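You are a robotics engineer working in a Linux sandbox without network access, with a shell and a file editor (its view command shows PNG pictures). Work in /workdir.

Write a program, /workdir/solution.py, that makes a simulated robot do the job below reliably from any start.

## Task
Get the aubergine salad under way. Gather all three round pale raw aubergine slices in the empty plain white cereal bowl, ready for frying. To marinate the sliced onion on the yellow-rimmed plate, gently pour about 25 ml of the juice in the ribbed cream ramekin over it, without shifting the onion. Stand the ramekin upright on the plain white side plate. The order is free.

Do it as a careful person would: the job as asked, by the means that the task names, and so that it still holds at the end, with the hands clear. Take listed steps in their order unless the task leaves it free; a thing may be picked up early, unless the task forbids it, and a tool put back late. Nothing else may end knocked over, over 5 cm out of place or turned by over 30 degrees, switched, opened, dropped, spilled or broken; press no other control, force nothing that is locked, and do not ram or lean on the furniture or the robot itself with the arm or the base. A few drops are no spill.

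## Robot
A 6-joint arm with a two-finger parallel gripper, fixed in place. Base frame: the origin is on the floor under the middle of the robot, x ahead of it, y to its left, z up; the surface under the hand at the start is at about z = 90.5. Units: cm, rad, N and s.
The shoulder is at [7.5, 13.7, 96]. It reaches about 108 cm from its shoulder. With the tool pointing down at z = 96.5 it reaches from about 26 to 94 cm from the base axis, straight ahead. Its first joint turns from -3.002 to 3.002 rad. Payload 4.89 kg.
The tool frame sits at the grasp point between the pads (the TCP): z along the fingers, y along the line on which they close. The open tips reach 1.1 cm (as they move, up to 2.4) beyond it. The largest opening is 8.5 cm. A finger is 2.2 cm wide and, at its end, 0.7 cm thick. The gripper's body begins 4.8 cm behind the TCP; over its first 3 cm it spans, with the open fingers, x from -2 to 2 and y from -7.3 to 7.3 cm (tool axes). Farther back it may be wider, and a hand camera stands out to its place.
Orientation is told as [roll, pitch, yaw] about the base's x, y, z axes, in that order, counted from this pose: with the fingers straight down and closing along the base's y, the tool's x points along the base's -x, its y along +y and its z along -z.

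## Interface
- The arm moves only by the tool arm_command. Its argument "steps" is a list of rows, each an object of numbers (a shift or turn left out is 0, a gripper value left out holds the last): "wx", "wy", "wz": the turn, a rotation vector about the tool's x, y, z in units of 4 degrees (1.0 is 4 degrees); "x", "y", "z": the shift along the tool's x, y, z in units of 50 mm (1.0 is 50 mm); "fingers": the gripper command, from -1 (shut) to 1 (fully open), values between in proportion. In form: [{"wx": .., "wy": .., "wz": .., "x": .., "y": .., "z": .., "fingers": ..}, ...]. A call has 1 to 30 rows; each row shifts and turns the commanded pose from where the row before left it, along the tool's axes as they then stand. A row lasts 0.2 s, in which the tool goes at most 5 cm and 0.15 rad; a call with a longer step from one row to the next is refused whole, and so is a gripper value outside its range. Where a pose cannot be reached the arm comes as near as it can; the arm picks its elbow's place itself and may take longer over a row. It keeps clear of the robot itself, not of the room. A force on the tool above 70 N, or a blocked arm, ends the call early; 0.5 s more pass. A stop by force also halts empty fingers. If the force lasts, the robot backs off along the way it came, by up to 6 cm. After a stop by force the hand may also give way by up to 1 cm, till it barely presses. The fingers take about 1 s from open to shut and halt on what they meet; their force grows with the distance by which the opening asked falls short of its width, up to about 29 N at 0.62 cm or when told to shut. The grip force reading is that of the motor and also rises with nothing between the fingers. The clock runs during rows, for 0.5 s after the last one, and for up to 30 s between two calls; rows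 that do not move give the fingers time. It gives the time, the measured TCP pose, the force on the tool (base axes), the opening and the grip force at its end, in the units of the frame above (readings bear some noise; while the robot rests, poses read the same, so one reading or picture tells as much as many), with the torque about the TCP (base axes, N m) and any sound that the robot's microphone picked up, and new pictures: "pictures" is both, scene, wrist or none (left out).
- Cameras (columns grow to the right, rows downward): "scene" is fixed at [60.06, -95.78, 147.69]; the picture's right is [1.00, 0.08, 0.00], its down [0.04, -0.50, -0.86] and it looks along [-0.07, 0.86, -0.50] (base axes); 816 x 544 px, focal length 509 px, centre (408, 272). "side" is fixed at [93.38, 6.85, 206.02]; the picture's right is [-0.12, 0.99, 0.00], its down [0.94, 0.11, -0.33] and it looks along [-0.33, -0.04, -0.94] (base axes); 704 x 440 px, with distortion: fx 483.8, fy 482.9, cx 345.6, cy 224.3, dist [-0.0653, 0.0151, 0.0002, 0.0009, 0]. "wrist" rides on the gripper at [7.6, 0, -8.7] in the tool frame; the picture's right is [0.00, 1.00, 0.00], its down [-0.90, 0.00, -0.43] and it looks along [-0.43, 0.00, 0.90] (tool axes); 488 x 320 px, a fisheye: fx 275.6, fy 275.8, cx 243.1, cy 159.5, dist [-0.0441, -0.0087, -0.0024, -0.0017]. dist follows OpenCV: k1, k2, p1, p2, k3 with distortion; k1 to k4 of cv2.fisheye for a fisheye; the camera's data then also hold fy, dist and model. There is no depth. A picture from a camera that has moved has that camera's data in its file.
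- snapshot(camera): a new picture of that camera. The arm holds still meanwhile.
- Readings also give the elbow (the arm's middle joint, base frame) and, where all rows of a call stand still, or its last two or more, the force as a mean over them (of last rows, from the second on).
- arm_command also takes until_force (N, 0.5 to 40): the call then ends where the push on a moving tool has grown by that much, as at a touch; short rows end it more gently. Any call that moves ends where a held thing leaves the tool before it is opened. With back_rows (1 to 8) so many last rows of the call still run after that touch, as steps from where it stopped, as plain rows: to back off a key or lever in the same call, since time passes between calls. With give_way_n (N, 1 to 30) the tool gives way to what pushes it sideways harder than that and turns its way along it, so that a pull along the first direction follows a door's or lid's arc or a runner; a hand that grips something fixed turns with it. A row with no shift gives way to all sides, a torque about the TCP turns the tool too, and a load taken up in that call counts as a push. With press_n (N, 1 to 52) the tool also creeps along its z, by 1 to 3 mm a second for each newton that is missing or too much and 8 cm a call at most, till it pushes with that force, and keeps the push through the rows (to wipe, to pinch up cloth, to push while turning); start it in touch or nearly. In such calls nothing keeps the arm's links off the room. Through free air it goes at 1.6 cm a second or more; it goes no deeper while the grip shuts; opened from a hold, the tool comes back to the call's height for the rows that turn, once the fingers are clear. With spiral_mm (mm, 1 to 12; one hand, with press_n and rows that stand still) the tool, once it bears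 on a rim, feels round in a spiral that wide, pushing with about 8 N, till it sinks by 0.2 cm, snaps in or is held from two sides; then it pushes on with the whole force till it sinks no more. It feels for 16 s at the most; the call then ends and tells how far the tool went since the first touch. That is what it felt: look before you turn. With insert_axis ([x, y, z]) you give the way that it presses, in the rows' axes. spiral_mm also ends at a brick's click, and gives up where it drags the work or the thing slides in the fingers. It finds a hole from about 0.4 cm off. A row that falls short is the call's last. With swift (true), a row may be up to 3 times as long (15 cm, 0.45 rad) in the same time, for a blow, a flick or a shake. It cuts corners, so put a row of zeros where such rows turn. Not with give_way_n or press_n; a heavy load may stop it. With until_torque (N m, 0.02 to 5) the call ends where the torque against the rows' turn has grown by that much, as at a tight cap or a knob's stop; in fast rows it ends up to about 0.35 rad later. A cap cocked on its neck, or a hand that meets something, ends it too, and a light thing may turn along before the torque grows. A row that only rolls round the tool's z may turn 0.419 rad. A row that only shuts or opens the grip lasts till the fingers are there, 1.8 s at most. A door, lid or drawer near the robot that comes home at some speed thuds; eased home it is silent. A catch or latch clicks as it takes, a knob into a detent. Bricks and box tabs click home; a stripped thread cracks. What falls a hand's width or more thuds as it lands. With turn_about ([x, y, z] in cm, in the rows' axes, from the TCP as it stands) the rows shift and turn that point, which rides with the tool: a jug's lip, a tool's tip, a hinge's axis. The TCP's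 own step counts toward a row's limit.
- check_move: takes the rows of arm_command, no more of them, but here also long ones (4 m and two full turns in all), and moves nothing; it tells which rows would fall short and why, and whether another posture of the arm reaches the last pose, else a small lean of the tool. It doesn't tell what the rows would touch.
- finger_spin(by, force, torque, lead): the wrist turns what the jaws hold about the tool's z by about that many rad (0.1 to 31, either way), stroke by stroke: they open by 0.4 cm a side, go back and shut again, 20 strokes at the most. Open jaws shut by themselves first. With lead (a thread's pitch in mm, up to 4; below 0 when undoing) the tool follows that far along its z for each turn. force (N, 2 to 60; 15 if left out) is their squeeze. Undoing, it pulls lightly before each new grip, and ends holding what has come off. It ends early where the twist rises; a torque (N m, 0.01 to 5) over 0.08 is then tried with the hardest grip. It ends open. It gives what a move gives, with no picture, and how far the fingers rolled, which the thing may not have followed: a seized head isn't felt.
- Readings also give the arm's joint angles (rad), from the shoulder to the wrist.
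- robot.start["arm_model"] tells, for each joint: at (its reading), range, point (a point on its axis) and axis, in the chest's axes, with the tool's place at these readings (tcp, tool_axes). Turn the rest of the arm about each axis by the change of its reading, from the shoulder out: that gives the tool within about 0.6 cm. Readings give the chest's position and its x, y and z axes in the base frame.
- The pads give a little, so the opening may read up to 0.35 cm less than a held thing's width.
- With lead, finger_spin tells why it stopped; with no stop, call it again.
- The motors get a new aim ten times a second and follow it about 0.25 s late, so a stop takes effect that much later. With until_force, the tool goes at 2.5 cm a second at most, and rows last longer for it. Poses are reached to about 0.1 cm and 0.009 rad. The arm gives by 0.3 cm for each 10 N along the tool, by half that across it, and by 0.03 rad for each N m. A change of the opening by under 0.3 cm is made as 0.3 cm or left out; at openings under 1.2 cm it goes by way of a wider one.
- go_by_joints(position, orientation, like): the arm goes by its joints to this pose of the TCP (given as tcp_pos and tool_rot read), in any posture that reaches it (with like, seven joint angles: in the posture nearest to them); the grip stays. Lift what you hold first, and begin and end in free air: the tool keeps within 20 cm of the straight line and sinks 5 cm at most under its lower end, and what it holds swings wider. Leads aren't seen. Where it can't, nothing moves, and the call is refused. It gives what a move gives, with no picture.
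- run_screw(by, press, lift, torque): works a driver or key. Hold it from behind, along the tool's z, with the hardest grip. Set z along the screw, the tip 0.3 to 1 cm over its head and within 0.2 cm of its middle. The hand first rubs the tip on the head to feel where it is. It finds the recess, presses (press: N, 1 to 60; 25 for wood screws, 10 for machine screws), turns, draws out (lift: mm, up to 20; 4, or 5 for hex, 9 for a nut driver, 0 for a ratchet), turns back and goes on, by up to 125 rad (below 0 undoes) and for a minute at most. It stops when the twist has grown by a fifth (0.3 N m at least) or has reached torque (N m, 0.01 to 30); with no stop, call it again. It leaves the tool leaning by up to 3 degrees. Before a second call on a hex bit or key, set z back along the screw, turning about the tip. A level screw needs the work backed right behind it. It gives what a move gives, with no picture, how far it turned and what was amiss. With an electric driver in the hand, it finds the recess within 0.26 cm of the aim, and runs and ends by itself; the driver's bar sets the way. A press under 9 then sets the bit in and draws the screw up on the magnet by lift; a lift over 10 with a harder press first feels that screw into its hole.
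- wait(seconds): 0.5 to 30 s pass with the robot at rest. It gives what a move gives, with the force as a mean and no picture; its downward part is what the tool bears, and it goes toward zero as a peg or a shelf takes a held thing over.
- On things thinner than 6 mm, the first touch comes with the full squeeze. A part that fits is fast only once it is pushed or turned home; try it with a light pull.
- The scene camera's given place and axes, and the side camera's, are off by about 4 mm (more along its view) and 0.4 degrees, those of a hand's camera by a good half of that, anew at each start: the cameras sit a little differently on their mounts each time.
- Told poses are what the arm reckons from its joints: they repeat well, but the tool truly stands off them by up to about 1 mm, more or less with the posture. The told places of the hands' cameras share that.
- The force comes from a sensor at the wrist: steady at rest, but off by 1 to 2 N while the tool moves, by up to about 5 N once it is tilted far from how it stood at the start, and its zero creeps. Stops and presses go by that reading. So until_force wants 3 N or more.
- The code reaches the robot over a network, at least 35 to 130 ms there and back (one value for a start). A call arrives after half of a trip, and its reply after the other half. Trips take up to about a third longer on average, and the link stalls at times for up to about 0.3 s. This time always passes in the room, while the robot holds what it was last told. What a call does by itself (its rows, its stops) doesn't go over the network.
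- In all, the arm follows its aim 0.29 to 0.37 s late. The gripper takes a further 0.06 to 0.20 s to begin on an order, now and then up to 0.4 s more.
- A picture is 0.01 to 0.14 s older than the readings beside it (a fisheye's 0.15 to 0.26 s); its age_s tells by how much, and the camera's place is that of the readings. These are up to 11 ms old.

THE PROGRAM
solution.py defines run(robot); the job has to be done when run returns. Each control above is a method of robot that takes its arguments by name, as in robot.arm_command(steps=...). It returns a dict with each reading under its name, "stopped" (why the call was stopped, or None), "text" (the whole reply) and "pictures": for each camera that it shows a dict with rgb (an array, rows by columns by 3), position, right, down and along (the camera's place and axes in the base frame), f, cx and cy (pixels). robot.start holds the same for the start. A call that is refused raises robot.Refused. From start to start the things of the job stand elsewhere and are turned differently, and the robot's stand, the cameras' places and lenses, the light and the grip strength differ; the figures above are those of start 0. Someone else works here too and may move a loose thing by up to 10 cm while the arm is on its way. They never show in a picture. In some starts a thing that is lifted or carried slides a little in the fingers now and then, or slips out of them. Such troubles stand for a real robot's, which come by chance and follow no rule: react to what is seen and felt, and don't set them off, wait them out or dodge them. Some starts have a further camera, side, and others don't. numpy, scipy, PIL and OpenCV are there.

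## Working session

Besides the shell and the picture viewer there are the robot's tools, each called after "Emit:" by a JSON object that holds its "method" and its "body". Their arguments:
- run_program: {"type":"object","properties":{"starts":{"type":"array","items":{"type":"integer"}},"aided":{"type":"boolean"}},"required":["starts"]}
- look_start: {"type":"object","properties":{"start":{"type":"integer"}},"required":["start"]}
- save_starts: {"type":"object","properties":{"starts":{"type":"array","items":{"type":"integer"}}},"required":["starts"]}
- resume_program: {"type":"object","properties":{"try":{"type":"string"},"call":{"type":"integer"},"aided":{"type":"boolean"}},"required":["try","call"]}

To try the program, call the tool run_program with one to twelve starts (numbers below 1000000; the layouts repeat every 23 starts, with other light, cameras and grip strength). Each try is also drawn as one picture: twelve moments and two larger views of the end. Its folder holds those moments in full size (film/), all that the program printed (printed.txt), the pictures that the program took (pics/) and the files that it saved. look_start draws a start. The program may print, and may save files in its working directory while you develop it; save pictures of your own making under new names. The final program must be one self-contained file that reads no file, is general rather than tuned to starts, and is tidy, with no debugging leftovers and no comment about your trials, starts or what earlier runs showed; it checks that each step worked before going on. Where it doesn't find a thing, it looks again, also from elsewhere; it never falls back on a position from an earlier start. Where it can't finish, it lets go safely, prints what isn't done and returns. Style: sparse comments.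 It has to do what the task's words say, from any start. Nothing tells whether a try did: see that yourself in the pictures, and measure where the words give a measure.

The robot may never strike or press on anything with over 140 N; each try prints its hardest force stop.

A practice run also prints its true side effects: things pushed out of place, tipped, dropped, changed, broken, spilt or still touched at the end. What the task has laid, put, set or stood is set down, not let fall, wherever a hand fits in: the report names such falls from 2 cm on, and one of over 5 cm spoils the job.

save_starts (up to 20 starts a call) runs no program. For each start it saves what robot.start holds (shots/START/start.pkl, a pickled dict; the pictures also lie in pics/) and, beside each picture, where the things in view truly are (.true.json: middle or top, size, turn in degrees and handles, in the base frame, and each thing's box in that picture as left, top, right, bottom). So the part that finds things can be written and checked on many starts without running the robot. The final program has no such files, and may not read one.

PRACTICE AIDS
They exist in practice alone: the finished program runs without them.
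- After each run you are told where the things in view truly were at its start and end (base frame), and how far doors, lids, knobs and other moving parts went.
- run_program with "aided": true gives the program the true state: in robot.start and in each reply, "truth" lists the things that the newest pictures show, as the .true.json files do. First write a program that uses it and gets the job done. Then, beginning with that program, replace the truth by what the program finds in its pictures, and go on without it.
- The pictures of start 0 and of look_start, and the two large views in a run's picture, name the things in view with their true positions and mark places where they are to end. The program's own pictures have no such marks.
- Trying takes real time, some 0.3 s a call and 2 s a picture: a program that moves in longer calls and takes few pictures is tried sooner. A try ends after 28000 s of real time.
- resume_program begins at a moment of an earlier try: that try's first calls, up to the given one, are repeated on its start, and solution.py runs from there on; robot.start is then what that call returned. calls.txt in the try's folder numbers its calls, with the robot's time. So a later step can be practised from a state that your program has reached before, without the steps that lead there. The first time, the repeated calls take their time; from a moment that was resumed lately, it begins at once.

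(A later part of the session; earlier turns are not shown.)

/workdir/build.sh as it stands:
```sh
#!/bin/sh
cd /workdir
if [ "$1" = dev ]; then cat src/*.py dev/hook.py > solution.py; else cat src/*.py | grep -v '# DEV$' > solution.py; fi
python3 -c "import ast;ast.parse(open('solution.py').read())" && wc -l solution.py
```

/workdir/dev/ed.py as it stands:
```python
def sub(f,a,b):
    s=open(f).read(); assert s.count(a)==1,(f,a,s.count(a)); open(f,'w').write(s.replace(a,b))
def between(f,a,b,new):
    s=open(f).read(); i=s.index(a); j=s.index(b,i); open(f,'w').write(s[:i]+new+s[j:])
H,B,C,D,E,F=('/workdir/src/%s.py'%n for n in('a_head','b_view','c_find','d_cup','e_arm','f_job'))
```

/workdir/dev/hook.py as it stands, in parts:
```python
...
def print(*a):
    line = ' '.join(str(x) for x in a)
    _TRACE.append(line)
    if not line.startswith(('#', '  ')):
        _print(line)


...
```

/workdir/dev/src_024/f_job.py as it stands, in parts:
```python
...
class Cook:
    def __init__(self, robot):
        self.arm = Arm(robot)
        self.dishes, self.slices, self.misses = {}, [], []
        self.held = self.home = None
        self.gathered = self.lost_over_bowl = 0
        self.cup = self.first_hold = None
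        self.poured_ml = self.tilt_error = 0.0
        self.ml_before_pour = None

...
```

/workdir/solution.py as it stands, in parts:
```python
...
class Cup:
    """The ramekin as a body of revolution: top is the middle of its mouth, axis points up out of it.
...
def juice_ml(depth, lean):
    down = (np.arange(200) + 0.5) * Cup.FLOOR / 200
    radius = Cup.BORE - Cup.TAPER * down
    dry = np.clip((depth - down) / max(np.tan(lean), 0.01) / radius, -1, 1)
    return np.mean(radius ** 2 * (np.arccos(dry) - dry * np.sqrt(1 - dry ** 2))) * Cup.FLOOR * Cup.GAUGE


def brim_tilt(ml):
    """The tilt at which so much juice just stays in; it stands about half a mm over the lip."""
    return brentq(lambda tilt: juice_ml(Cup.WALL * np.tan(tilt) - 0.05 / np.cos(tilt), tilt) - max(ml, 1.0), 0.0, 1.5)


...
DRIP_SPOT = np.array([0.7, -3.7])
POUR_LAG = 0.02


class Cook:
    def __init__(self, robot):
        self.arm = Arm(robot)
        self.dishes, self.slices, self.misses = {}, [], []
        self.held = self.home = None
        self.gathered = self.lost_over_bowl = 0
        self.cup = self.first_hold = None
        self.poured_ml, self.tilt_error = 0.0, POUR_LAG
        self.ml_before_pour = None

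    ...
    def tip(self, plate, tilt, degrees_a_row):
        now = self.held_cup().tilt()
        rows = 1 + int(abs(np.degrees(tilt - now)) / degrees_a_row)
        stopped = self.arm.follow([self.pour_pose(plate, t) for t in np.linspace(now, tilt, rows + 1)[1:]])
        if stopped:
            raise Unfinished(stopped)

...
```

```bash
cd /workdir; for s in 75 76 77 78 79 80 81 82 83 84 85 86; do echo "== $s"; grep -E "measure |poured|standing|slide" runs/038_start$s/trace.txt | grep -v '^#' | cut -c1-170; done
```

```text
== 75
  standing [58.75  0.22 94.79] [0.06 0.72] 2.286
  slide -0.35 hold 1.76
  measure [-0.33 -4.1   0.76] [-0.41 -3.04] 2.296 [1.   0.95 1.   1.  ] 76.19205444549446
  slide 0.2 hold 1.91
  slide 0.4 hold 1.91
  slide -0.35 hold 1.51
  measure [-0.29 -4.07  0.87] [-0.42 -3.01] 2.763 [1.   1.   1.   0.95] 51.88179902680796
  poured 24.310255418686502 tilt 39.42646207101996 error 1.3636166038959845
  slide -0.0 hold 1.8
  slide -0.15 hold 1.8
  slide -0.1 hold 1.8
3 slices laid in the bowl, 24.3 ml of juice poured.
== 76
  standing [51.71  9.19 95.44] [-0.27  0.46] 2.33
  slide 0.7 hold 1.72
  measure [ 0.3  -4.09  0.72] [-0.03 -3.01] 2.357 [0.97 0.76 1.   0.78] 72.95889161416416
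  slide -0.0 hold 1.95
  slide 0.05 hold 1.95
  slide -0.0 hold 1.95
  measure [ 0.28 -4.11  0.74] [-0.19 -2.9 ] 2.821 [0.97 0.71 1.   0.78] 48.90263032707871
  poured 24.056261287085448 tilt 40.43030466049769 error 1.2300980068327532
  slide -0.05 hold 1.91
  slide -0.05 hold 1.91
  slide -0.0 hold 1.91
3 slices laid in the bowl, 24.1 ml of juice poured.
== 77
  standing [59.09 -1.49 95.3 ] [-0.87  0.01] 2.247
  slide 0.15 hold 1.74
  measure [-0.04 -3.97  0.81] [ 0.06 -2.64] 2.248 [1.   1.   1.   0.84] 78.71513085260322
  slide 0.2 hold 1.82
  slide 0.35 hold 1.82
  slide -0.25 hold 1.47
  measure [ 0.02 -4.    0.92] [ 0.78 -3.15] 2.705 [1.   1.   1.   0.98] 54.841950867066416
  poured 23.873179985536808 tilt 37.82248431286435 error 0.8298412112562653
  slide -0.05 hold 1.75
  slide -0.0 hold 1.75
  slide -0.1 hold 1.75
3 slices laid in the bowl, 23.9 ml of juice poured.
== 78
  standing [45.37  5.6  95.26] [-0.08 -0.43] 2.554
  slide -0.1 hold 2.13
  measure [-0.04 -4.31  0.39] [-0.32 -2.85] 2.586 [1.   0.9  1.   0.86] 61.011748314504885
  slide -0.05 hold 2.26
  slide 0.05 hold 2.26
  slide -0.05 hold 2.26
  measure [-0.03 -4.36  0.43] [-0.28 -3.44] 3.012 [0.97 0.95 1.   0.82] 39.163228278296174
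  poured 21.84852003620871 tilt 45.58959747689324 error 2.1656115768936175
  slide -0.1 hold 2.27
  slide -0.05 hold 2.27
  slide -0.2 hold 2.27
3 slices laid in the bowl, 21.8 ml of juice poured.
== 79
  standing [ 46.99 -19.11  95.35] [ 0.46 -0.54] 2.436
  slide 0.4 hold 2.08
  measure [ 0.22 -4.07  0.48] [-0.83 -3.14] 2.442 [0.97 0.95 1.   0.89] 68.51849676411935
  slide -0.05 hold 2.19
  slide 0.15 hold 2.19
  slide 0.05 hold 2.19
  measure [ 0.19 -4.07  0.55] [-0.96 -3.66] 2.88 [0.97 0.9  1.   1.  ] 45.85863892580183
  poured 22.65985783831752 tilt 42.215838789796635 error 1.7845105174243143
  slide 0.05 hold 2.16
  slide -0.0 hold 2.16
  slide -0.05 hold 2.16
3 slices laid in the bowl, 22.7 ml of juice poured.
== 80
  standing [44.    1.36 94.81] [-0.72 -0.31] 2.115
  slide 0.1 hold 1.64
  measure [-0.1  -4.05  1.  ] [ 0.24 -3.81] 2.143 [0.97 1.   1.   0.97] 84.29202166666201
  slide 0.1 hold 1.72
  slide 0.1 hold 1.72
  slide -0.05 hold 1.72
  measure [-0.1  -4.04  1.01] [-0.02 -3.91] 2.558 [0.95 1.   1.   0.93] 62.47537507201226
  poured 21.816646594649747 tilt 36.24577533856988 error 1.7743582264023245
  slide -0.05 hold 1.72
  slide 0.05 hold 1.72
  slide -0.0 hold 1.72
3 slices laid in the bowl, 21.8 ml of juice poured.
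== 81
  standing [69.59 -9.35 94.92] [-0.24 -0.94] 2.588
  slide -0.4 hold 2.07
  measure [-0.22 -4.26  0.42] [ 0.36 -2.72] 2.607 [1.   0.89 1.   1.  ] 59.95195273018704
  slide -0.0 hold 2.22
  slide -0.0 hold 2.22
  slide -0.05 hold 2.22
  measure [-0.26 -4.25  0.45] [ 0.28 -3.04] 3.013 [1. 1. 1. 1.] 39.124090251681324
  poured 20.827862478505715 tilt 46.153078158483055 error 2.7103061156010684
  slide -0.05 hold 2.22
  slide 0.1 hold 2.22
  slide -0.0 hold 2.22
  measure [-0.23 -4.28  0.45] [ 0.18 -3.11] 3.088 [0.97 1.   1.   0.95] 35.31149092225408
  poured 24.640461807932958 tilt 47.67810726393667 error 2.3232076520343945
  slide -0.1 hold 2.22
  slide -0.05 hold 2.22
  slide -0.15 hold 2.22
3 slices laid in the bowl, 24.6 ml of juice poured.
== 82
  standing [50.16 -0.18 95.34] [0.21 0.82] 2.146
  slide 0.4 hold 1.57
  measure [ 0.17 -4.12  0.97] [-0.32 -2.68] 2.17 [1.   0.64 1.   0.89] 82.82466405136125
  slide 0.05 hold 1.67
  slide 0.15 hold 1.67
  slide -0.0 hold 1.67
  measure [ 0.16 -4.1   0.98] [-0.43 -2.87] 2.715 [0.97 0.64 1.   0.98] 54.32869344574415
  poured 28.495970605617103 tilt 36.71848849864823 error -0.4556848703981811
  slide 0.8 hold 1.67
  slide -0.05 hold 0.87
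  slide -0.35 hold 0.87
3 slices laid in the bowl, 28.5 ml of juice poured.
== 83
  standing [51.32  3.61 95.22] [ 0.24 -0.19] 2.351
  slide 0.25 hold 1.76
  measure [ 0.   -3.99  0.84] [-0.11 -3.94] 2.363 [1.   0.85 1.   0.84] 72.67509805217986
  slide -0.0 hold 1.89
  slide 0.1 hold 1.89
  slide 0.05 hold 1.89
  measure [-0.02 -4.    0.89] [-0.12 -4.13] 2.852 [0.97 0.9  1.   0.91] 47.28070727162247
  poured 25.394390780557394 tilt 40.43630966190306 error 0.5892660335375305
  slide -0.0 hold 1.86
  slide -0.15 hold 1.86
  slide -0.1 hold 1.86
3 slices laid in the bowl, 25.4 ml of juice poured.
== 84
  standing [63.11 -7.21 95.25] [-0.34 -0.48] 2.19
  slide 0.55 hold 1.82
  measure [ 0.1  -3.99  0.87] [-0.38 -4.29] 2.203 [1.   0.95 1.   0.84] 81.12308958818137
  slide -0.05 hold 1.89
  slide -0.0 hold 1.89
  slide -0.05 hold 1.89
  measure [ 0.1  -3.96  0.88] [-0.46 -4.4 ] 2.659 [0.97 1.   1.   1.  ] 57.24872026422672
  poured 23.874369323954653 tilt 37.06831400561706 error 0.9056087283467618
  slide -0.2 hold 1.89
  slide -0.15 hold 1.89
  slide -0.2 hold 1.89
3 slices laid in the bowl, 23.9 ml of juice poured.
== 85
  standing [56.72 13.33 95.68] [-0.33 -0.49] 2.372
  slide 0.2 hold 1.82
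  measure [ 0.07 -4.02  0.71] [-0.14 -3.42] 2.39 [1.   1.   1.   0.82] 71.24577366590712
  slide -0.1 hold 1.99
  slide 0.05 hold 1.99
  slide -0.05 hold 1.99
  measure [ 0.04 -4.01  0.75] [-0.28 -3.27] 2.845 [0.97 1.   1.   0.59] 47.66402862524041
  poured 23.58174504066671 tilt 41.12363364363955 error 1.4313044594507704
  slide -0.05 hold 1.94
  slide -0.1 hold 1.94
  slide -0.15 hold 1.94
3 slices laid in the bowl, 23.6 ml of juice poured.
== 86
  standing [68.51  8.83 95.13] [-0.1  -0.61] 2.168
  slide -0.1 hold 1.69
  measure [-0.06 -4.25  0.83] [-0.41 -3.3 ] 2.167 [1.   0.85 1.   0.95] 83.01321067633238
  slide -0.0 hold 1.86
  slide 0.2 hold 1.86
  slide 0.15 hold 1.86
  measure [-0.04 -4.25  0.89] [-0.42 -3.81] 2.639 [0.95 0.8  1.   1.  ] 58.24052843424337
  poured 24.772682242089004 tilt 36.306631497853544 error 0.4761375241028821
  slide -0.0 hold 1.83
  slide -0.1 hold 1.83
  slide -0.2 hold 1.83
3 slices laid in the bowl, 24.8 ml of juice poured.
```

View /workdir/runs/038_start82/film.png

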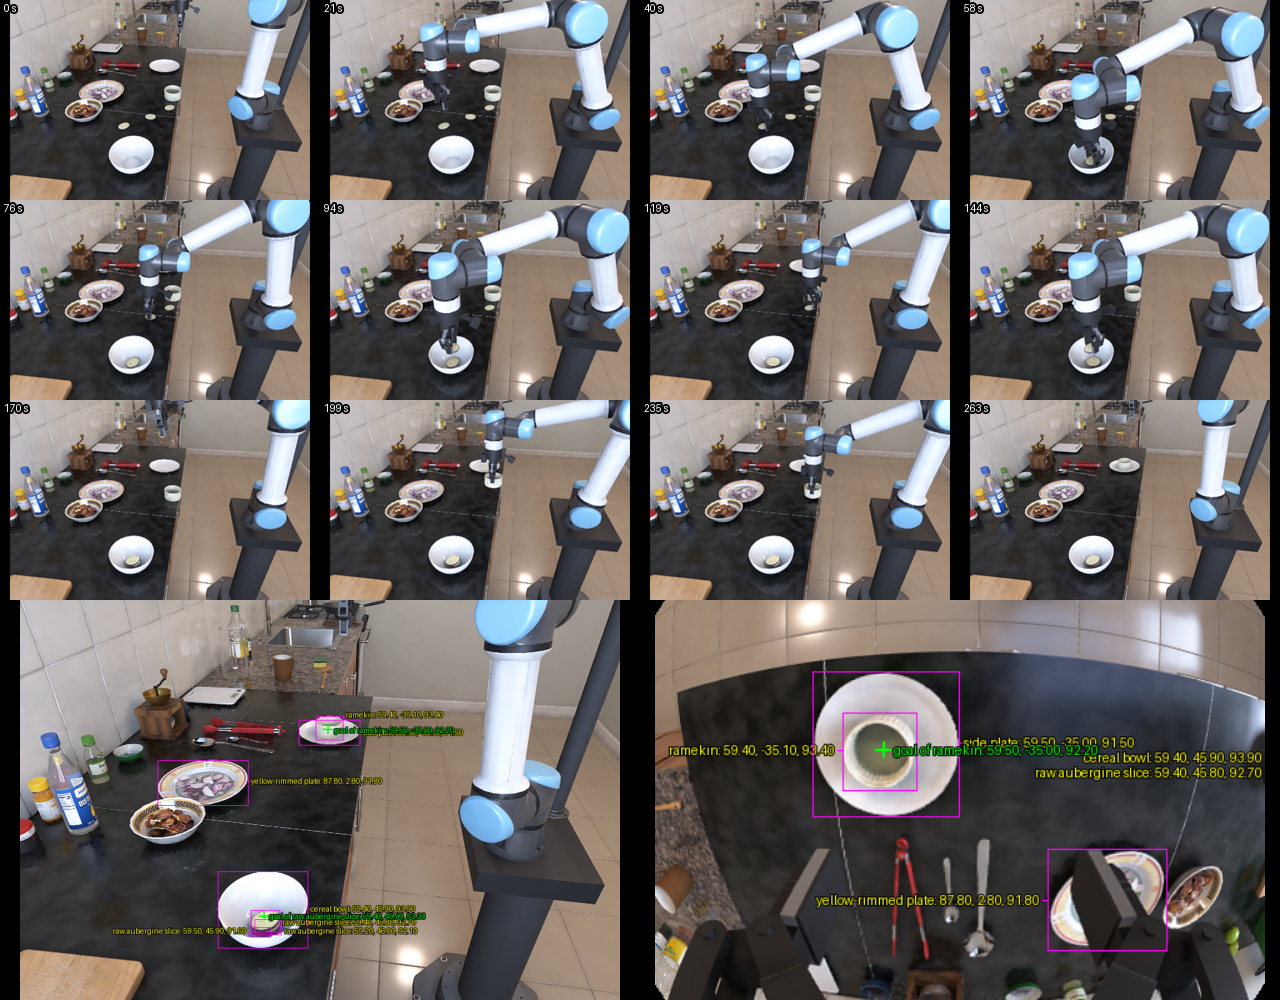

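```bash
cd /workdir; cat > dev/t27.py <<'E'
import glob,re,numpy as np,sys
def nums(s): return [float(x) for x in re.findall(r'-?\d+\.?\d*(?:e-?\d+)?',s)]
rows=[]
for d in sorted(glob.glob('runs/*/trace.txt')):
    run=int(d[5:8])
    if run not in (24,26,35,38) and run<39: continue
    L=[l for l in open(d) if l.startswith('  ')]
    st=me=None
    for l in L:
        if l.startswith('  standing'): st=nums(l)
        elif l.startswith('  measure'):
            prev,me=me,nums(l)
        elif l.startswith('  poured'):
            p=nums(l)
            rows.append((run,int(d.split('start')[1].split('/')[0]),prev[-1],me[-1],p[0],p[1],p[2],st[3],st[4],prev[3],prev[4],me[4],prev[1],st[2]))
            break
R=np.array(rows)
np.set_printoptions(suppress=True,linewidth=160,precision=2)
print('run start before after poured tilt err sx sy hx hy hy2 ty topz'); print(R)
for runs in ((24,26),(35,38),(24,26,35,38)):
    S=R[np.isin(R[:,0],runs)]
    y=S[:,6]
    for cols in ([],[2],[8],[10],[2,8],[2,8,10],[2,10],[2,8,10,12]):
        X=np.c_[S[:,0]<30,S[:,0]>30,S[:,cols]-S[:,cols].mean(0)].astype(float)
        b=np.linalg.lstsq(X,y,rcond=None)[0]
        print(runs,cols,b.round(3),'sd',np.sqrt(np.sum((y-X@b)**2)/(len(y)-np.linalg.matrix_rank(X))).round(2))
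E
python3 dev/t27.py; ls runs/035_start0; python3 - <<'E'
import pickle
L=pickle.load(open('/workdir/runs/035_start0/log.pkl','rb'))
for e in L:
    if e['tag']=='measure_juice': print([t for t in e['truth'] if 'ramekin' in str(t)][:2])
E
```

```text
run start before after poured tilt err sx sy hx hy hy2 ty topz
[[  24.     52.     61.71   39.55   22.16   43.27    0.03    0.17    0.7    -0.28   -2.36   -2.46   -4.15   95.  ]
 [  24.     53.     60.63   40.41   20.22   44.07    1.24    0.03    0.21   -0.58   -2.36   -2.86   -4.13   95.12]
 [  24.     54.     70.01   48.45   21.56   39.63    0.26   -0.22   -0.07   -0.04   -3.31   -3.64   -4.24   94.85]
 [  24.     55.     75.14   47.29   27.85   37.69   -2.16   -0.15   -0.68   -0.18   -2.68   -4.12   -4.4    95.07]
 [  24.     56.     86.99   60.76   26.23   33.8    -1.21   -0.32   -0.28   -0.24   -1.89   -3.42   -4.17   95.74]
 [  24.     57.     67.72   46.54   21.18   40.63    0.48    0.03   -0.15   -0.44   -3.16   -2.96   -4.03   95.14]
 [  24.     58.     71.49   52.74   18.74   38.72    0.97   -0.09   -0.79   -0.26   -4.45   -4.55   -4.16   95.04]
 [  24.     59.     62.64   39.86   22.77   43.19    0.1     0.41    0.6    -0.65   -2.97   -3.02   -4.13   95.11]
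 [  24.     60.     80.05   57.04   23.01   36.26    0.03    0.29   -0.45   -0.29   -4.17   -4.43   -4.2    95.17]
 [  24.     61.     69.69   46.13   23.56   39.99   -0.33    0.03   -0.2    -0.15   -3.37   -3.72   -3.84   95.12]
 [  24.     62.     64.17   44.53   19.64   41.97    0.98    0.18   -0.65   -0.31   -4.27   -4.3    -4.4    95.29]
 [  24.     63.     76.97   53.2    23.77   37.35   -0.23    0.04   -0.16   -0.57   -2.05   -2.53   -3.99   95.09]
 [  26.   1001.     80.65   58.88   21.77   36.07    0.45   -0.28   -0.68    0.06   -2.95   -3.27   -4.38   95.09]
 [  26.     64.     71.17   47.48   23.7    39.47   -0.3     0.44   -0.77   -0.6    -3.89   -4.72   -4.07   95.9 ]
 [  26.     65.     85.23   62.67   22.56   34.39   -0.02   -0.11   -0.48   -0.46   -3.79   -3.74   -4.02   95.23]
 [  26.     66.     65.55   41.1    24.45   41.84   -0.68    0.9    -0.51   -0.95   -2.53   -3.84   -4.15   94.82]
 [  26.     67.     77.1    50.93   26.17   37.     -1.41    0.71   -0.08   -0.82   -3.31   -3.77   -4.38   95.18]
 [  26.     68.     81.39   59.19   22.2    35.65    0.13    0.35    0.2    -0.97   -3.34   -3.68   -4.09   94.91]
 [  26.     69.     80.85   54.23   26.62   35.99   -1.21    0.31    0.51   -0.57   -3.11   -3.33   -4.02   95.27]
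 [  26.     70.     84.85   60.98   23.87   34.77   -0.17   -0.52    0.11    0.66   -4.23   -3.88   -4.31   94.85]
 [  26.     71.     78.7    59.76   18.93   36.6     1.27   -0.42   -0.79   -0.26   -3.49   -3.79   -4.25   95.01]
 [  26.     72.     83.19   61.16   22.03   34.93    0.04    0.03    0.91   -0.01   -2.04   -2.29   -4.12   95.76]
 [  26.     73.     68.63   44.9    23.73   40.41   -0.43    0.57    0.86   -0.79   -2.43   -2.7    -4.31   95.42]
 [  26.     74.     77.87   57.82   20.05   36.87    0.9     0.46    0.05   -1.12   -3.7    -3.4    -4.2    95.15]
 [  35.      0.     68.31   44.33   23.98   41.99    0.92    0.32    0.95   -0.28   -2.8    -2.93   -4.14   95.2 ]
 [  35.      1.     71.7    46.65   25.05   41.11    1.      0.21    0.54   -0.26   -2.72   -3.08   -4.07   95.23]
 [  35.      2.     67.92   44.48   23.45   42.28    1.26   -0.22   -0.34   -0.06   -2.69   -3.47   -4.15   95.  ]
 [  35.      3.     73.86   46.52   27.33   39.96   -0.2     0.3     0.64   -0.51   -2.66   -4.34   -4.18   95.52]
 [  35.      4.     75.72   49.96   25.76   39.28    0.49    0.76    0.68   -0.51   -2.78   -3.02   -4.27   94.64]
 [  35.      5.     72.57   49.22   23.35   40.27    1.19    0.63   -0.32   -0.46   -4.17   -4.15   -4.08   95.04]
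 [  38.     75.     76.19   51.88   24.31   39.43    1.36    0.06    0.72   -0.41   -3.04   -3.01   -4.1    94.79]
 [  38.     76.     72.96   48.9    24.06   40.43    1.23   -0.27    0.46   -0.03   -3.01   -2.9    -4.09   95.44]
 [  38.     77.     78.72   54.84   23.87   37.82    0.83   -0.87    0.01    0.06   -2.64   -3.15   -3.97   95.3 ]
 [  38.     78.     61.01   39.16   21.85   45.59    2.17   -0.08   -0.43   -0.32   -2.85   -3.44   -4.31   95.26]
 [  38.     79.     68.52   45.86   22.66   42.22    1.78    0.46   -0.54   -0.83   -3.14   -3.66   -4.07   95.35]
 [  38.     80.     84.29   62.48   21.82   36.25    1.77   -0.72   -0.31    0.24   -3.81   -3.91   -4.05   94.81]
 [  38.     81.     59.95   39.12   20.83   46.15    2.71   -0.24   -0.94    0.36   -2.72   -3.04   -4.26   94.92]
 [  38.     82.     82.82   54.33   28.5    36.72   -0.46    0.21    0.82   -0.32   -2.68   -2.87   -4.12   95.34]
 [  38.     83.     72.68   47.28   25.39   40.44    0.59    0.24   -0.19   -0.11   -3.94   -4.13   -3.99   95.22]
 [  38.     84.     81.12   57.25   23.87   37.07    0.91   -0.34   -0.48   -0.38   -4.29   -4.4    -3.99   95.25]
 [  38.     85.     71.25   47.66   23.58   41.12    1.43   -0.33   -0.49   -0.14   -3.42   -3.27   -4.02   95.68]
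 [  38.     86.     83.01   58.24   24.77   36.31    0.48   -0.1    -0.61   -0.41   -3.3    -3.81   -4.25   95.13]]
(24, 26) [] [-0.05  0.  ] sd 0.86
(24, 26) [2] [-0.05  0.   -0.03] sd 0.84
(24, 26) [8] [-0.05  0.   -0.14] sd 0.87
(24, 26) [10] [-0.05  0.   -0.39] sd 0.82
(24, 26) [2, 8] [-0.05  0.   -0.03 -0.19] sd 0.85
(24, 26) [2, 8, 10] [-0.05 -0.   -0.03  0.11 -0.45] sd 0.81
(24, 26) [2, 10] [-0.05  0.   -0.03 -0.42] sd 0.8
(24, 26) [2, 8, 10, 12] [-0.05 -0.   -0.03  0.09 -0.46  0.56] sd 0.83
(35, 38) [] [0.   1.08] sd 0.77
(35, 38) [2] [ 0.    1.08 -0.07] sd 0.63
(35, 38) [8] [ 0.    1.08 -0.79] sd 0.63
(35, 38) [10] [ 0.    1.08 -0.12] sd 0.79
(35, 38) [2, 8] [ 0.    1.08 -0.06 -0.63] sd 0.52
(35, 38) [2, 8, 10] [ 0.    1.08 -0.06 -0.59 -0.08] sd 0.54
(35, 38) [2, 10] [ 0.    1.08 -0.08 -0.45] sd 0.6
(35, 38) [2, 8, 10, 12] [ 0.    1.08 -0.06 -0.6  -0.04  0.45] sd 0.56
(24, 26, 35, 38) [] [-0.05  1.08] sd 0.82
(24, 26, 35, 38) [2] [-0.04  1.06 -0.04] sd 0.76
(24, 26, 35, 38) [8] [-0.07  1.11 -0.45] sd 0.79
(24, 26, 35, 38) [10] [-0.06  1.08 -0.31] sd 0.8
(24, 26, 35, 38) [2, 8] [-0.06  1.09 -0.04 -0.43] sd 0.73
(24, 26, 35, 38) [2, 8, 10] [-0.05  1.08 -0.05 -0.27 -0.3 ] sd 0.72
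(24, 26, 35, 38) [2, 10] [-0.04  1.06 -0.05 -0.4 ] sd 0.72
(24, 26, 35, 38) [2, 8, 10, 12] [-0.04  1.07 -0.05 -0.28 -0.29  0.33] sd 0.73
calls.txt
film
film.png
log.pkl
pics
printed.txt
solution.py
trace.txt
[{'name': 'ramekin', 'centre': [58.5, 21.9, 94.5], 'size': [9.0, 8.8, 4.6], 'yaw': 179.0, 'tilt': 3, 'foot_top_z': [92.0, 97.1]}]
[{'name': 'ramekin', 'centre': [58.6, 21.8, 94.6], 'size': [9.0, 8.8, 4.6], 'yaw': 179.0, 'tilt': 1, 'foot_top_z': [92.2, 97.0]}]
```

```bash
cd /workdir; for r in 024_start55 024_start56 026_start66 035_start3 026_start64 035_start2; do echo "== $r"; grep -E "^  (measure|poured|standing|slide)|take_ramekin|pour" runs/$r/trace.txt | cut -c1-190 | sed -n '5,32p'; done
```

```text
== 024_start55
#117 pic 21 take_ramekin>look>look
  standing [45.34  5.55 95.07] [-0.15 -0.68] 2.316
#118 t192.1 take_ramekin n2 p[45.34, 9.74, 98.39] r[0.0, 0.0, 0.002] F[-0.1, 0.5, 0.7] w2.44 g0.0  
#119 t194.9 take_ramekin n10 p[45.34, 9.74, 95.53] r[0.0, 0.0, 0.002] F[-0.9, 0.5, -0.1] w2.44 g0.1  
#120 t196.9 take_ramekin n3 p[45.35, 9.72, 95.62] r[-0.011, 0.0, 0.0] F[-0.5, 0.3, 2.4] w0.65 g24.6  
#121 t199.1 take_ramekin n7 p[45.3, 9.73, 97.33] r[0.003, 0.0, 0.001] F[-0.1, 0.3, -2.6] w0.6 g24.6  
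#122 t200.3 pour_portion>measure_juice>travel n2 p[45.4, 9.76, 97.45] r[-0.012, 0.002, 0.002] F[-0.5, 0.4, -2.4] w0.6 g24.4  
#125 pic 22 pour_portion>measure_juice>look
  slide -0.3 hold 1.92
  measure [-0.03 -4.4   0.67] [-0.18 -2.68] 2.316 [0.95 1.   1.   0.92] 75.14035848290888
#126 t205.8 pour_portion>pour>hover>travel n9 p[45.36, 9.74, 103.88] r[-0.012, 0.0, 0.002] F[-0.4, 0.3, -2.7] w0.6 g24.1  
#127 t210.8 pour_portion>pour>hover>travel n21 p[77.87, 12.44, 103.92] r[-0.044, -0.004, -0.007] F[-0.4, 0.1, -2.6] w0.6 g24.2  
#128 t212.6 pour_portion>pour>hover>travel n5 p[77.87, 12.62, 100.26] r[-0.051, -0.005, 0.002] F[-0.6, 0.1, -2.2] w0.6 g24.5  
#130 pic 23 pour_portion>pour>hover>look>look
  slide 0.5 hold 1.97
#131 t217.4 pour_portion>pour>tip n13 p[78.48, 9.36, 102.28] r[0.379, -0.007, 0.002] F[0.1, 1.1, -3.7] w0.6 g24.5  
#133 pic 24 pour_portion>pour>look>look
  slide -0.1 hold 1.47
#134 t221.1 pour_portion>pour>tip n8 p[78.5, 8.93, 102.44] r[0.434, 0.0, -0.007] F[0.5, 1.7, -3.2] w0.6 g23.9  
#136 pic 25 pour_portion>pour>look>look
  slide -0.1 hold 1.47
#137 t229.2 pour_portion>pour>tip n30 p[78.57, 8.55, 102.66] r[0.478, 0.0, 0.002] F[0.5, 1.1, -3.1] w0.6 g24.2  
#138 t232.4 pour_portion>pour>tip n12 p[78.53, 8.37, 102.81] r[0.489, -0.002, -0.007] F[0.9, 1.2, -3.5] w0.6 g24.6  
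#140 pic 26 pour_portion>pour>look>look
  slide -0.1 hold 1.47
#141 t240.6 pour_portion>pour>tip n30 p[78.49, 7.96, 102.9] r[0.531, -0.003, 0.002] F[0.9, 1.7, -3.1] w0.6 g24.1  
#142 t244.6 pour_portion>pour>tip n16 p[78.53, 7.81, 103.01] r[0.55, -0.004, 0.002] F[1.2, 2.0, -2.8] w0.6 g24.6  
#144 pic 27 pour_portion>pour>look>look
== 024_start56
#106 pic 16 take_ramekin>look>look
  standing [ 47.1  -19.3   95.74] [-0.32 -0.28] 2.146
#107 t172.0 take_ramekin n2 p[47.06, -15.1, 98.23] r[0.0, 0.0, -0.002] F[0.2, -0.3, 0.7] w2.44 g0.0  
#108 t174.6 take_ramekin n9 p[47.13, -15.18, 95.77] r[0.0, 0.0, -0.002] F[0.0, -0.4, 0.3] w2.44 g0.2  
#109 t176.6 take_ramekin n3 p[47.15, -15.17, 95.86] r[-0.009, -0.002, 0.002] F[1.0, -0.4, 3.2] w0.64 g36.4  
#110 t178.8 take_ramekin n7 p[47.06, -15.19, 97.49] r[0.004, 0.0, -0.002] F[0.2, -0.2, -2.7] w0.64 g36.7  
#111 t180.0 pour_portion>measure_juice>travel n2 p[47.21, -15.2, 97.62] r[-0.012, -0.002, -0.001] F[-0.2, -0.2, -2.4] w0.64 g36.4  
#114 pic 17 pour_portion>measure_juice>look
  slide 0.25 hold 1.69
  measure [ 0.14 -4.17  0.95] [-0.24 -1.89] 2.092 [0.93 1.   1.   0.89] 86.98741101827825
#115 t185.4 pour_portion>pour>hover>travel n8 p[47.24, -15.16, 103.98] r[-0.012, -0.002, -0.001] F[0.2, -0.7, -2.8] w0.64 g36.9  
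#116 t190.8 pour_portion>pour>hover>travel n23 p[78.52, 2.36, 104.01] r[-0.03, -0.007, 0.005] F[0.5, -0.5, -2.2] w0.64 g36.6  
#117 t192.6 pour_portion>pour>hover>travel n5 p[78.67, 2.21, 100.55] r[-0.038, -0.005, -0.003] F[0.3, -0.2, -2.4] w0.64 g36.7  
#119 pic 18 pour_portion>pour>hover>look>look
  slide -0.05 hold 1.63
#120 t197.1 pour_portion>pour>tip n12 p[78.57, -0.32, 102.0] r[0.344, -0.005, -0.003] F[0.0, -1.0, -2.4] w0.64 g36.2  
#122 pic 19 pour_portion>pour>look>look
  slide -0.1 hold 1.63
#123 t200.8 pour_portion>pour>tip n8 p[78.71, -0.74, 101.98] r[0.394, -0.007, -0.004] F[-0.4, -1.5, -2.8] w0.64 g36.3  
#125 pic 20 pour_portion>pour>look>look
  slide 0.05 hold 1.63
#126 t209.0 pour_portion>pour>tip n30 p[78.6, -1.14, 102.26] r[0.445, 0.0, 0.005] F[-0.2, -1.5, -2.3] w0.64 g36.6  
#127 t212.0 pour_portion>pour>tip n11 p[78.67, -1.29, 102.28] r[0.447, -0.002, -0.003] F[-0.1, -2.0, -3.1] w0.64 g36.7  
#129 pic 21 pour_portion>pour>look>look
  slide 0.15 hold 1.63
#130 t220.1 pour_portion>pour>tip n30 p[78.63, -1.6, 102.38] r[0.487, -0.001, -0.005] F[-0.7, -1.5, -2.5] w0.64 g36.7  
#131 t223.1 pour_portion>pour>tip n11 p[78.66, -1.69, 102.53] r[0.503, -0.003, 0.003] F[-0.3, -1.6, -2.5] w0.64 g36.3  
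#133 pic 22 pour_portion>pour>look>look
== 026_start66
#132 pic 17 take_ramekin>look>look
  standing [43.46  0.92 94.82] [ 0.9  -0.51] 2.516
#133 t194.7 take_ramekin n2 p[43.43, 5.14, 98.36] r[0.003, -0.002, 0.002] F[0.0, -0.2, 0.3] w2.39 g0.0  
#134 t197.3 take_ramekin n10 p[43.41, 4.99, 95.26] r[-0.009, 0.004, 0.002] F[0.4, 0.2, 0.5] w2.39 g0.1  
#135 t199.2 take_ramekin n3 p[43.43, 4.99, 95.37] r[-0.018, 0.002, 0.003] F[0.9, -0.3, 2.9] w0.65 g30.4  
#136 t201.4 take_ramekin n7 p[43.39, 5.0, 97.13] r[-0.005, 0.004, 0.001] F[-0.2, -0.7, -2.3] w0.61 g30.3  
#137 t202.4 pour_portion>measure_juice>travel n2 p[43.44, 4.95, 97.17] r[-0.018, 0.005, 0.001] F[-0.3, 0.1, -2.0] w0.61 g30.1  
#140 pic 18 pour_portion>measure_juice>look
  slide 0.35 hold 2.18
  measure [ 0.2  -4.15  0.4 ] [-0.95 -2.53] 2.499 [1.   1.   1.   0.85] 65.55107792798519
#141 t207.6 pour_portion>pour>hover>travel n9 p[43.44, 4.96, 103.86] r[-0.018, 0.005, 0.001] F[-0.2, 0.0, -2.0] w0.61 g30.6  
#142 t212.8 pour_portion>pour>hover>travel n23 p[78.57, 6.91, 104.1] r[-0.042, -0.023, 0.002] F[-0.3, 0.3, -2.1] w0.57 g29.5  
#143 t214.7 pour_portion>pour>hover>travel n6 p[78.63, 7.14, 100.0] r[-0.044, -0.014, -0.007] F[0.1, -0.5, -1.7] w0.57 g30.1  
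#145 pic 19 pour_portion>pour>hover>look>look
  slide 0.15 hold 2.22
#146 t219.5 pour_portion>pour>tip n14 p[78.42, 4.12, 101.68] r[0.426, -0.014, -0.003] F[-0.8, 0.1, -2.0] w0.57 g29.9  
#148 pic 20 pour_portion>pour>look>look
  slide 0.3 hold 2.22
#149 t223.0 pour_portion>pour>tip n8 p[78.41, 3.72, 101.9] r[0.48, -0.01, -0.007] F[-1.1, 0.1, -2.2] w0.57 g30.1  
#151 pic 21 pour_portion>pour>look>look
  slide 0.35 hold 2.22
#152 t230.9 pour_portion>pour>tip n30 p[78.38, 3.24, 102.28] r[0.52, -0.014, -0.009] F[-1.0, 0.3, -1.9] w0.57 g29.8  
#153 t235.4 pour_portion>pour>tip n19 p[78.34, 2.94, 102.61] r[0.548, -0.021, -0.009] F[-0.1, -0.1, -2.3] w0.57 g29.8  
#155 pic 22 pour_portion>pour>look>look
  slide 0.05 hold 1.87
#156 t243.3 pour_portion>pour>tip n30 p[78.42, 2.53, 102.6] r[0.588, -0.013, -0.009] F[-1.2, 0.4, -1.6] w0.57 g29.6  
#157 t247.7 pour_portion>pour>tip n19 p[78.46, 2.4, 102.79] r[0.622, -0.007, -0.009] F[-0.8, 0.5, -1.4] w0.57 g29.9  
#159 pic 23 pour_portion>pour>look>look
== 035_start3
#122 pic 18 take_ramekin>look>look
  standing [45.21  0.31 95.52] [0.3  0.64] 2.331
#123 t180.8 take_ramekin n2 p[45.24, 4.44, 98.3] r[0.003, 0.0, 0.002] F[-0.5, 0.3, 0.2] w2.41 g0.1  
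#124 t183.5 take_ramekin n10 p[45.24, 4.44, 95.61] r[0.004, -0.002, -0.007] F[0.0, 0.2, 0.4] w2.41 g0.0  
#125 t185.2 take_ramekin n3 p[45.26, 4.44, 95.66] r[-0.015, 0.0, -0.009] F[-0.4, -1.7, 2.7] w0.54 g20.3  
#126 t187.4 take_ramekin n7 p[45.21, 4.49, 97.35] r[0.0, -0.002, -0.009] F[-0.2, 0.2, -2.9] w0.54 g19.6  
#127 t188.5 pour_portion>measure_juice>travel n2 p[45.24, 4.37, 97.48] r[-0.014, 0.003, 0.0] F[-0.1, 0.4, -2.6] w0.54 g20.0  
#130 pic 19 pour_portion>measure_juice>look
  slide -0.35 hold 1.88
  measure [-0.22 -4.18  0.75] [-0.51 -2.66] 2.34 [0.97 0.95 1.   0.96] 73.85551850320302
#131 t193.9 pour_portion>pour>hover>travel n9 p[45.2, 4.43, 103.85] r[-0.014, 0.003, 0.0] F[-0.6, 0.0, -3.3] w0.54 g19.9  
#132 t198.8 pour_portion>pour>hover>travel n21 p[78.19, 7.37, 104.08] r[-0.047, -0.01, 0.0] F[-0.4, 0.0, -3.2] w0.54 g19.8  
#133 t200.5 pour_portion>pour>hover>travel n5 p[78.21, 7.28, 100.32] r[-0.047, -0.01, 0.0] F[-0.5, -0.2, -2.6] w0.54 g19.8  
#135 pic 20 pour_portion>pour>hover>look>look
  slide 0.7 hold 1.89
#136 t205.3 pour_portion>pour>tip n14 p[78.62, 3.88, 102.55] r[0.405, -0.009, 0.002] F[0.8, 0.5, -3.3] w0.54 g19.4  
#138 pic 21 pour_portion>pour>look>look
  slide -0.0 hold 1.19
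#139 t212.2 pour_portion>pour>tip n24 p[78.46, 1.69, 103.45] r[0.651, -0.004, -0.008] F[1.8, 0.9, -2.0] w0.54 g19.6  
#141 t217.7 pour_portion>pour>tip n16 p[78.56, 7.23, 101.02] r[-0.046, -0.014, -0.004] F[-0.5, -0.5, -2.1] w0.54 g20.3  
#142 t219.2 pour_portion>measure_juice>travel n4 p[78.6, 7.23, 103.95] r[-0.046, -0.01, -0.004] F[-0.6, 0.1, -2.6] w0.54 g20.2  
#143 t224.3 pour_portion>measure_juice>travel n22 p[44.94, 4.51, 103.85] r[-0.046, -0.01, -0.004] F[-0.3, 0.1, -2.8] w0.54 g19.8  
#144 t226.6 pour_portion>measure_juice>travel n8 p[44.99, 4.54, 98.17] r[-0.042, -0.01, 0.005] F[-0.4, -0.2, -2.0] w0.54 g19.7  
#147 pic 22 pour_portion>measure_juice>look
  slide 0.7 hold 1.19
  measure [-0.19 -4.18  2.13] [-1.62 -4.34] 2.868 [1.   1.   1.   0.98] 46.52350513886435
  poured 27.332013364338664 tilt 39.95790650087291 error -0.1981990744784037
#148 t233.8 pour_portion>set_down n26 p[45.01, 4.64, 96.81] r[-0.065, -0.021, 0.007] F[-0.4, -0.4, -1.6] w0.51 g19.5 STOP stopped in row 19: the force on the tool changed by as much as was a
== 026_start64
#130 pic 16 take_ramekin>look>look
  standing [52.23 -5.91 95.9 ] [ 0.44 -0.77] 2.392
#131 t195.8 take_ramekin n2 p[52.24, -1.77, 98.34] r[0.009, -0.005, 0.0] F[0.0, 0.2, 0.2] w2.4 g0.1  
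#132 t198.5 take_ramekin n10 p[52.24, -1.8, 95.47] r[-0.002, 0.002, 0.0] F[-0.3, -0.1, 0.7] w2.4 g0.1  
#133 t200.3 take_ramekin n3 p[52.26, -1.8, 95.58] r[-0.012, 0.001, 0.002] F[0.1, -0.2, 2.9] w0.67 g35.1  
#134 t202.4 take_ramekin n7 p[52.23, -1.76, 97.34] r[0.002, 0.002, 0.0] F[-0.4, 0.1, -2.6] w0.67 g34.5  
#135 t203.4 pour_portion>measure_juice>travel n2 p[52.29, -1.85, 97.39] r[-0.014, 0.0, 0.0] F[-0.5, 0.1, -3.0] w0.67 g34.6  
#138 pic 17 pour_portion>measure_juice>look
  slide 0.6 hold 1.97
  measure [ 0.35 -4.07  0.67] [-0.6  -3.89] 2.392 [0.98 1.   1.   0.98] 71.17242356831699
#139 t208.5 pour_portion>pour>hover>travel n9 p[52.33, -1.75, 103.9] r[-0.016, 0.0, 0.002] F[-0.1, 0.0, -2.9] w0.67 g35.0  
#140 t213.8 pour_portion>pour>hover>travel n23 p[88.51, 2.43, 103.79] r[-0.064, -0.011, -0.001] F[-0.5, -0.2, -2.7] w0.67 g34.2  
#141 t215.4 pour_portion>pour>hover>travel n5 p[88.5, 2.59, 100.11] r[-0.072, -0.005, -0.002] F[0.2, 0.1, -2.4] w0.67 g35.4  
#143 pic 18 pour_portion>pour>hover>look>look
  slide -0.0 hold 2.06
#144 t219.9 pour_portion>pour>tip n13 p[88.6, -0.63, 101.65] r[0.38, -0.012, -0.007] F[-1.0, 0.3, -2.3] w0.67 g34.6  
#146 pic 19 pour_portion>pour>look>look
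  slide 0.15 hold 2.06
#147 t223.3 pour_portion>pour>tip n7 p[88.54, -0.87, 101.89] r[0.423, -0.007, 0.0] F[-0.9, 0.3, -2.0] w0.67 g34.8  
#149 pic 20 pour_portion>pour>look>look
  slide 0.1 hold 2.06
#150 t231.1 pour_portion>pour>tip n30 p[88.6, -1.27, 102.08] r[0.464, -0.012, -0.009] F[-1.3, 0.1, -2.2] w0.67 g34.9  
#151 t235.8 pour_portion>pour>tip n20 p[88.51, -1.52, 102.22] r[0.497, -0.011, 0.0] F[-1.2, 0.3, -2.2] w0.67 g34.5  
#153 pic 21 pour_portion>pour>look>look
  slide 0.15 hold 2.06
#154 t243.6 pour_portion>pour>tip n30 p[88.55, -1.93, 102.37] r[0.532, -0.009, -0.009] F[-1.4, 0.2, -1.9] w0.67 g35.5  
#155 t246.7 pour_portion>pour>tip n12 p[88.57, -1.97, 102.43] r[0.565, -0.007, 0.0] F[-1.3, 0.8, -1.8] w0.67 g34.9  
#157 pic 22 pour_portion>pour>look>look
== 035_start2
#112 pic 16 take_ramekin>look>look
  standing [63.54 -6.87 95.  ] [-0.22 -0.34] 2.445
#113 t171.8 take_ramekin n2 p[63.5, -2.73, 98.26] r[0.004, -0.004, 0.007] F[0.0, 0.4, -0.4] w2.45 g0.1  
#114 t174.5 take_ramekin n10 p[63.48, -2.71, 95.49] r[0.004, -0.002, -0.002] F[0.5, 0.0, 0.3] w2.45 g0.1  
#115 t176.4 take_ramekin n3 p[63.5, -2.74, 95.58] r[-0.018, -0.003, -0.002] F[0.8, -0.3, 2.9] w0.56 g40.0  
#116 t178.5 take_ramekin n7 p[63.49, -2.7, 97.29] r[-0.002, -0.002, -0.002] F[-0.2, 0.3, -3.6] w0.56 g39.8  
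#117 t179.5 pour_portion>measure_juice>travel n2 p[63.5, -2.82, 97.42] r[-0.017, -0.002, -0.002] F[-0.4, 0.0, -3.0] w0.56 g39.8  
#120 pic 17 pour_portion>measure_juice>look
  slide -0.2 hold 1.96
  measure [-0.2  -4.15  0.59] [-0.06 -2.69] 2.453 [1.   0.95 1.   1.  ] 67.92342089817097
#121 t184.8 pour_portion>pour>hover>travel n9 p[63.51, -2.76, 103.88] r[-0.017, -0.002, -0.002] F[0.3, 1.0, -2.8] w0.56 g39.9  
#122 t188.3 pour_portion>pour>hover>travel n14 p[83.52, 6.71, 103.8] r[-0.045, 0.002, -0.003] F[-0.3, 0.9, -2.1] w0.56 g39.6  
#123 t189.9 pour_portion>pour>hover>travel n5 p[83.61, 6.76, 100.23] r[-0.051, -0.005, 0.005] F[-0.2, 0.6, -2.3] w0.56 g39.8  
#125 pic 18 pour_portion>pour>hover>look>look
  slide 0.5 hold 2.05
#126 t194.7 pour_portion>pour>tip n14 p[83.63, 3.72, 102.32] r[0.434, 0.002, -0.004] F[1.7, 0.4, -2.9] w0.56 g39.6  
#128 pic 19 pour_portion>pour>look>look
  slide 0.05 hold 1.55
#129 t201.6 pour_portion>pour>tip n25 p[83.63, 1.41, 103.18] r[0.691, 0.002, 0.002] F[2.7, 1.0, -3.9] w0.56 g39.8  
#131 t207.2 pour_portion>pour>tip n17 p[83.58, 7.32, 100.75] r[-0.044, -0.005, 0.002] F[-0.8, 0.2, -2.3] w0.56 g39.6  
#132 t208.7 pour_portion>measure_juice>travel n4 p[83.61, 7.3, 103.86] r[-0.042, -0.005, 0.002] F[-0.2, -0.2, -2.7] w0.56 g39.8  
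#133 t212.4 pour_portion>measure_juice>travel n15 p[63.29, -2.72, 103.98] r[-0.047, 0.002, 0.002] F[-0.2, 1.2, -1.8] w0.56 g39.3  
#134 t214.7 pour_portion>measure_juice>travel n8 p[63.28, -2.7, 97.75] r[-0.052, -0.005, -0.007] F[0.3, 0.1, -1.2] w0.56 g40.0  
#137 pic 20 pour_portion>measure_juice>look
  slide 0.4 hold 1.55
  measure [-0.27 -4.19  1.62] [-1.27 -3.47] 2.907 [1.   0.95 1.   1.  ] 44.477737562540405
  poured 23.44568333563057 tilt 42.27980924114272 error 1.2649742386868155
#138 t221.7 pour_portion>set_down n26 p[63.34, -2.58, 96.46] r[-0.061, -0.018, 0.0] F[0.5, 0.7, -1.5] w0.56 g38.9 STOP stopped in row 18: the force on the tool changed by as much as was aske
```

```bash
cd /workdir; cp solution.py dev/solution_038dev.py; python3 - <<'E'
import sys; sys.path.insert(0,'dev')
from ed import *
sub(D,'''    """The tilt at which so much juice just stays in; it stands about half a mm over the lip."""
    return brentq(lambda tilt: juice_ml(Cup.WALL * np.tan(tilt) - 0.05 / np.cos(tilt), tilt) - max(ml, 1.0), 0.0, 1.5)
''','''    """The tilt that leaves so much juice in; it stands half a mm over the lip, and lags behind in a steep tip."""
    still = brentq(lambda tilt: juice_ml(Cup.WALL * np.tan(tilt) - 0.05 / np.cos(tilt), tilt) - max(ml, 1.0), 0.0, 1.5)
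    return still + 0.13 * max(0.0, still - 0.535)
''')
sub(F,'POUR_LAG = 0.02\n','')
sub(F,'self.poured_ml, self.tilt_error = 0.0, POUR_LAG','self.poured_ml = self.tilt_error = 0.0')
E
./build.sh; awk 'length>120' solution.py; python3 - <<'E'
import sys; sys.path.insert(0,'/workdir')
import numpy as np, importlib.util
import solution as S
sp=importlib.util.spec_from_file_location('o','/workdir/dev/solution_038dev.py'); O=importlib.util.module_from_spec(sp); sp.loader.exec_module(O)
for ml in (87,74,62,56,50,44,36): print(ml, np.degrees([O.brim_tilt(ml)+0.02,S.brim_tilt(ml)]).round(2))
E
python3 -m pyflakes solution.py 2>&1 | head; grep -n DEV solution.py
```

```text
1022 solution.py
87 [29.16 28.01]
74 [32.33 31.25]
62 [35.77 35.14]
56 [37.73 37.36]
50 [39.92 39.83]
44 [42.37 42.59]
36 [46.14 46.86]
python3.13: No module named pyflakes
```

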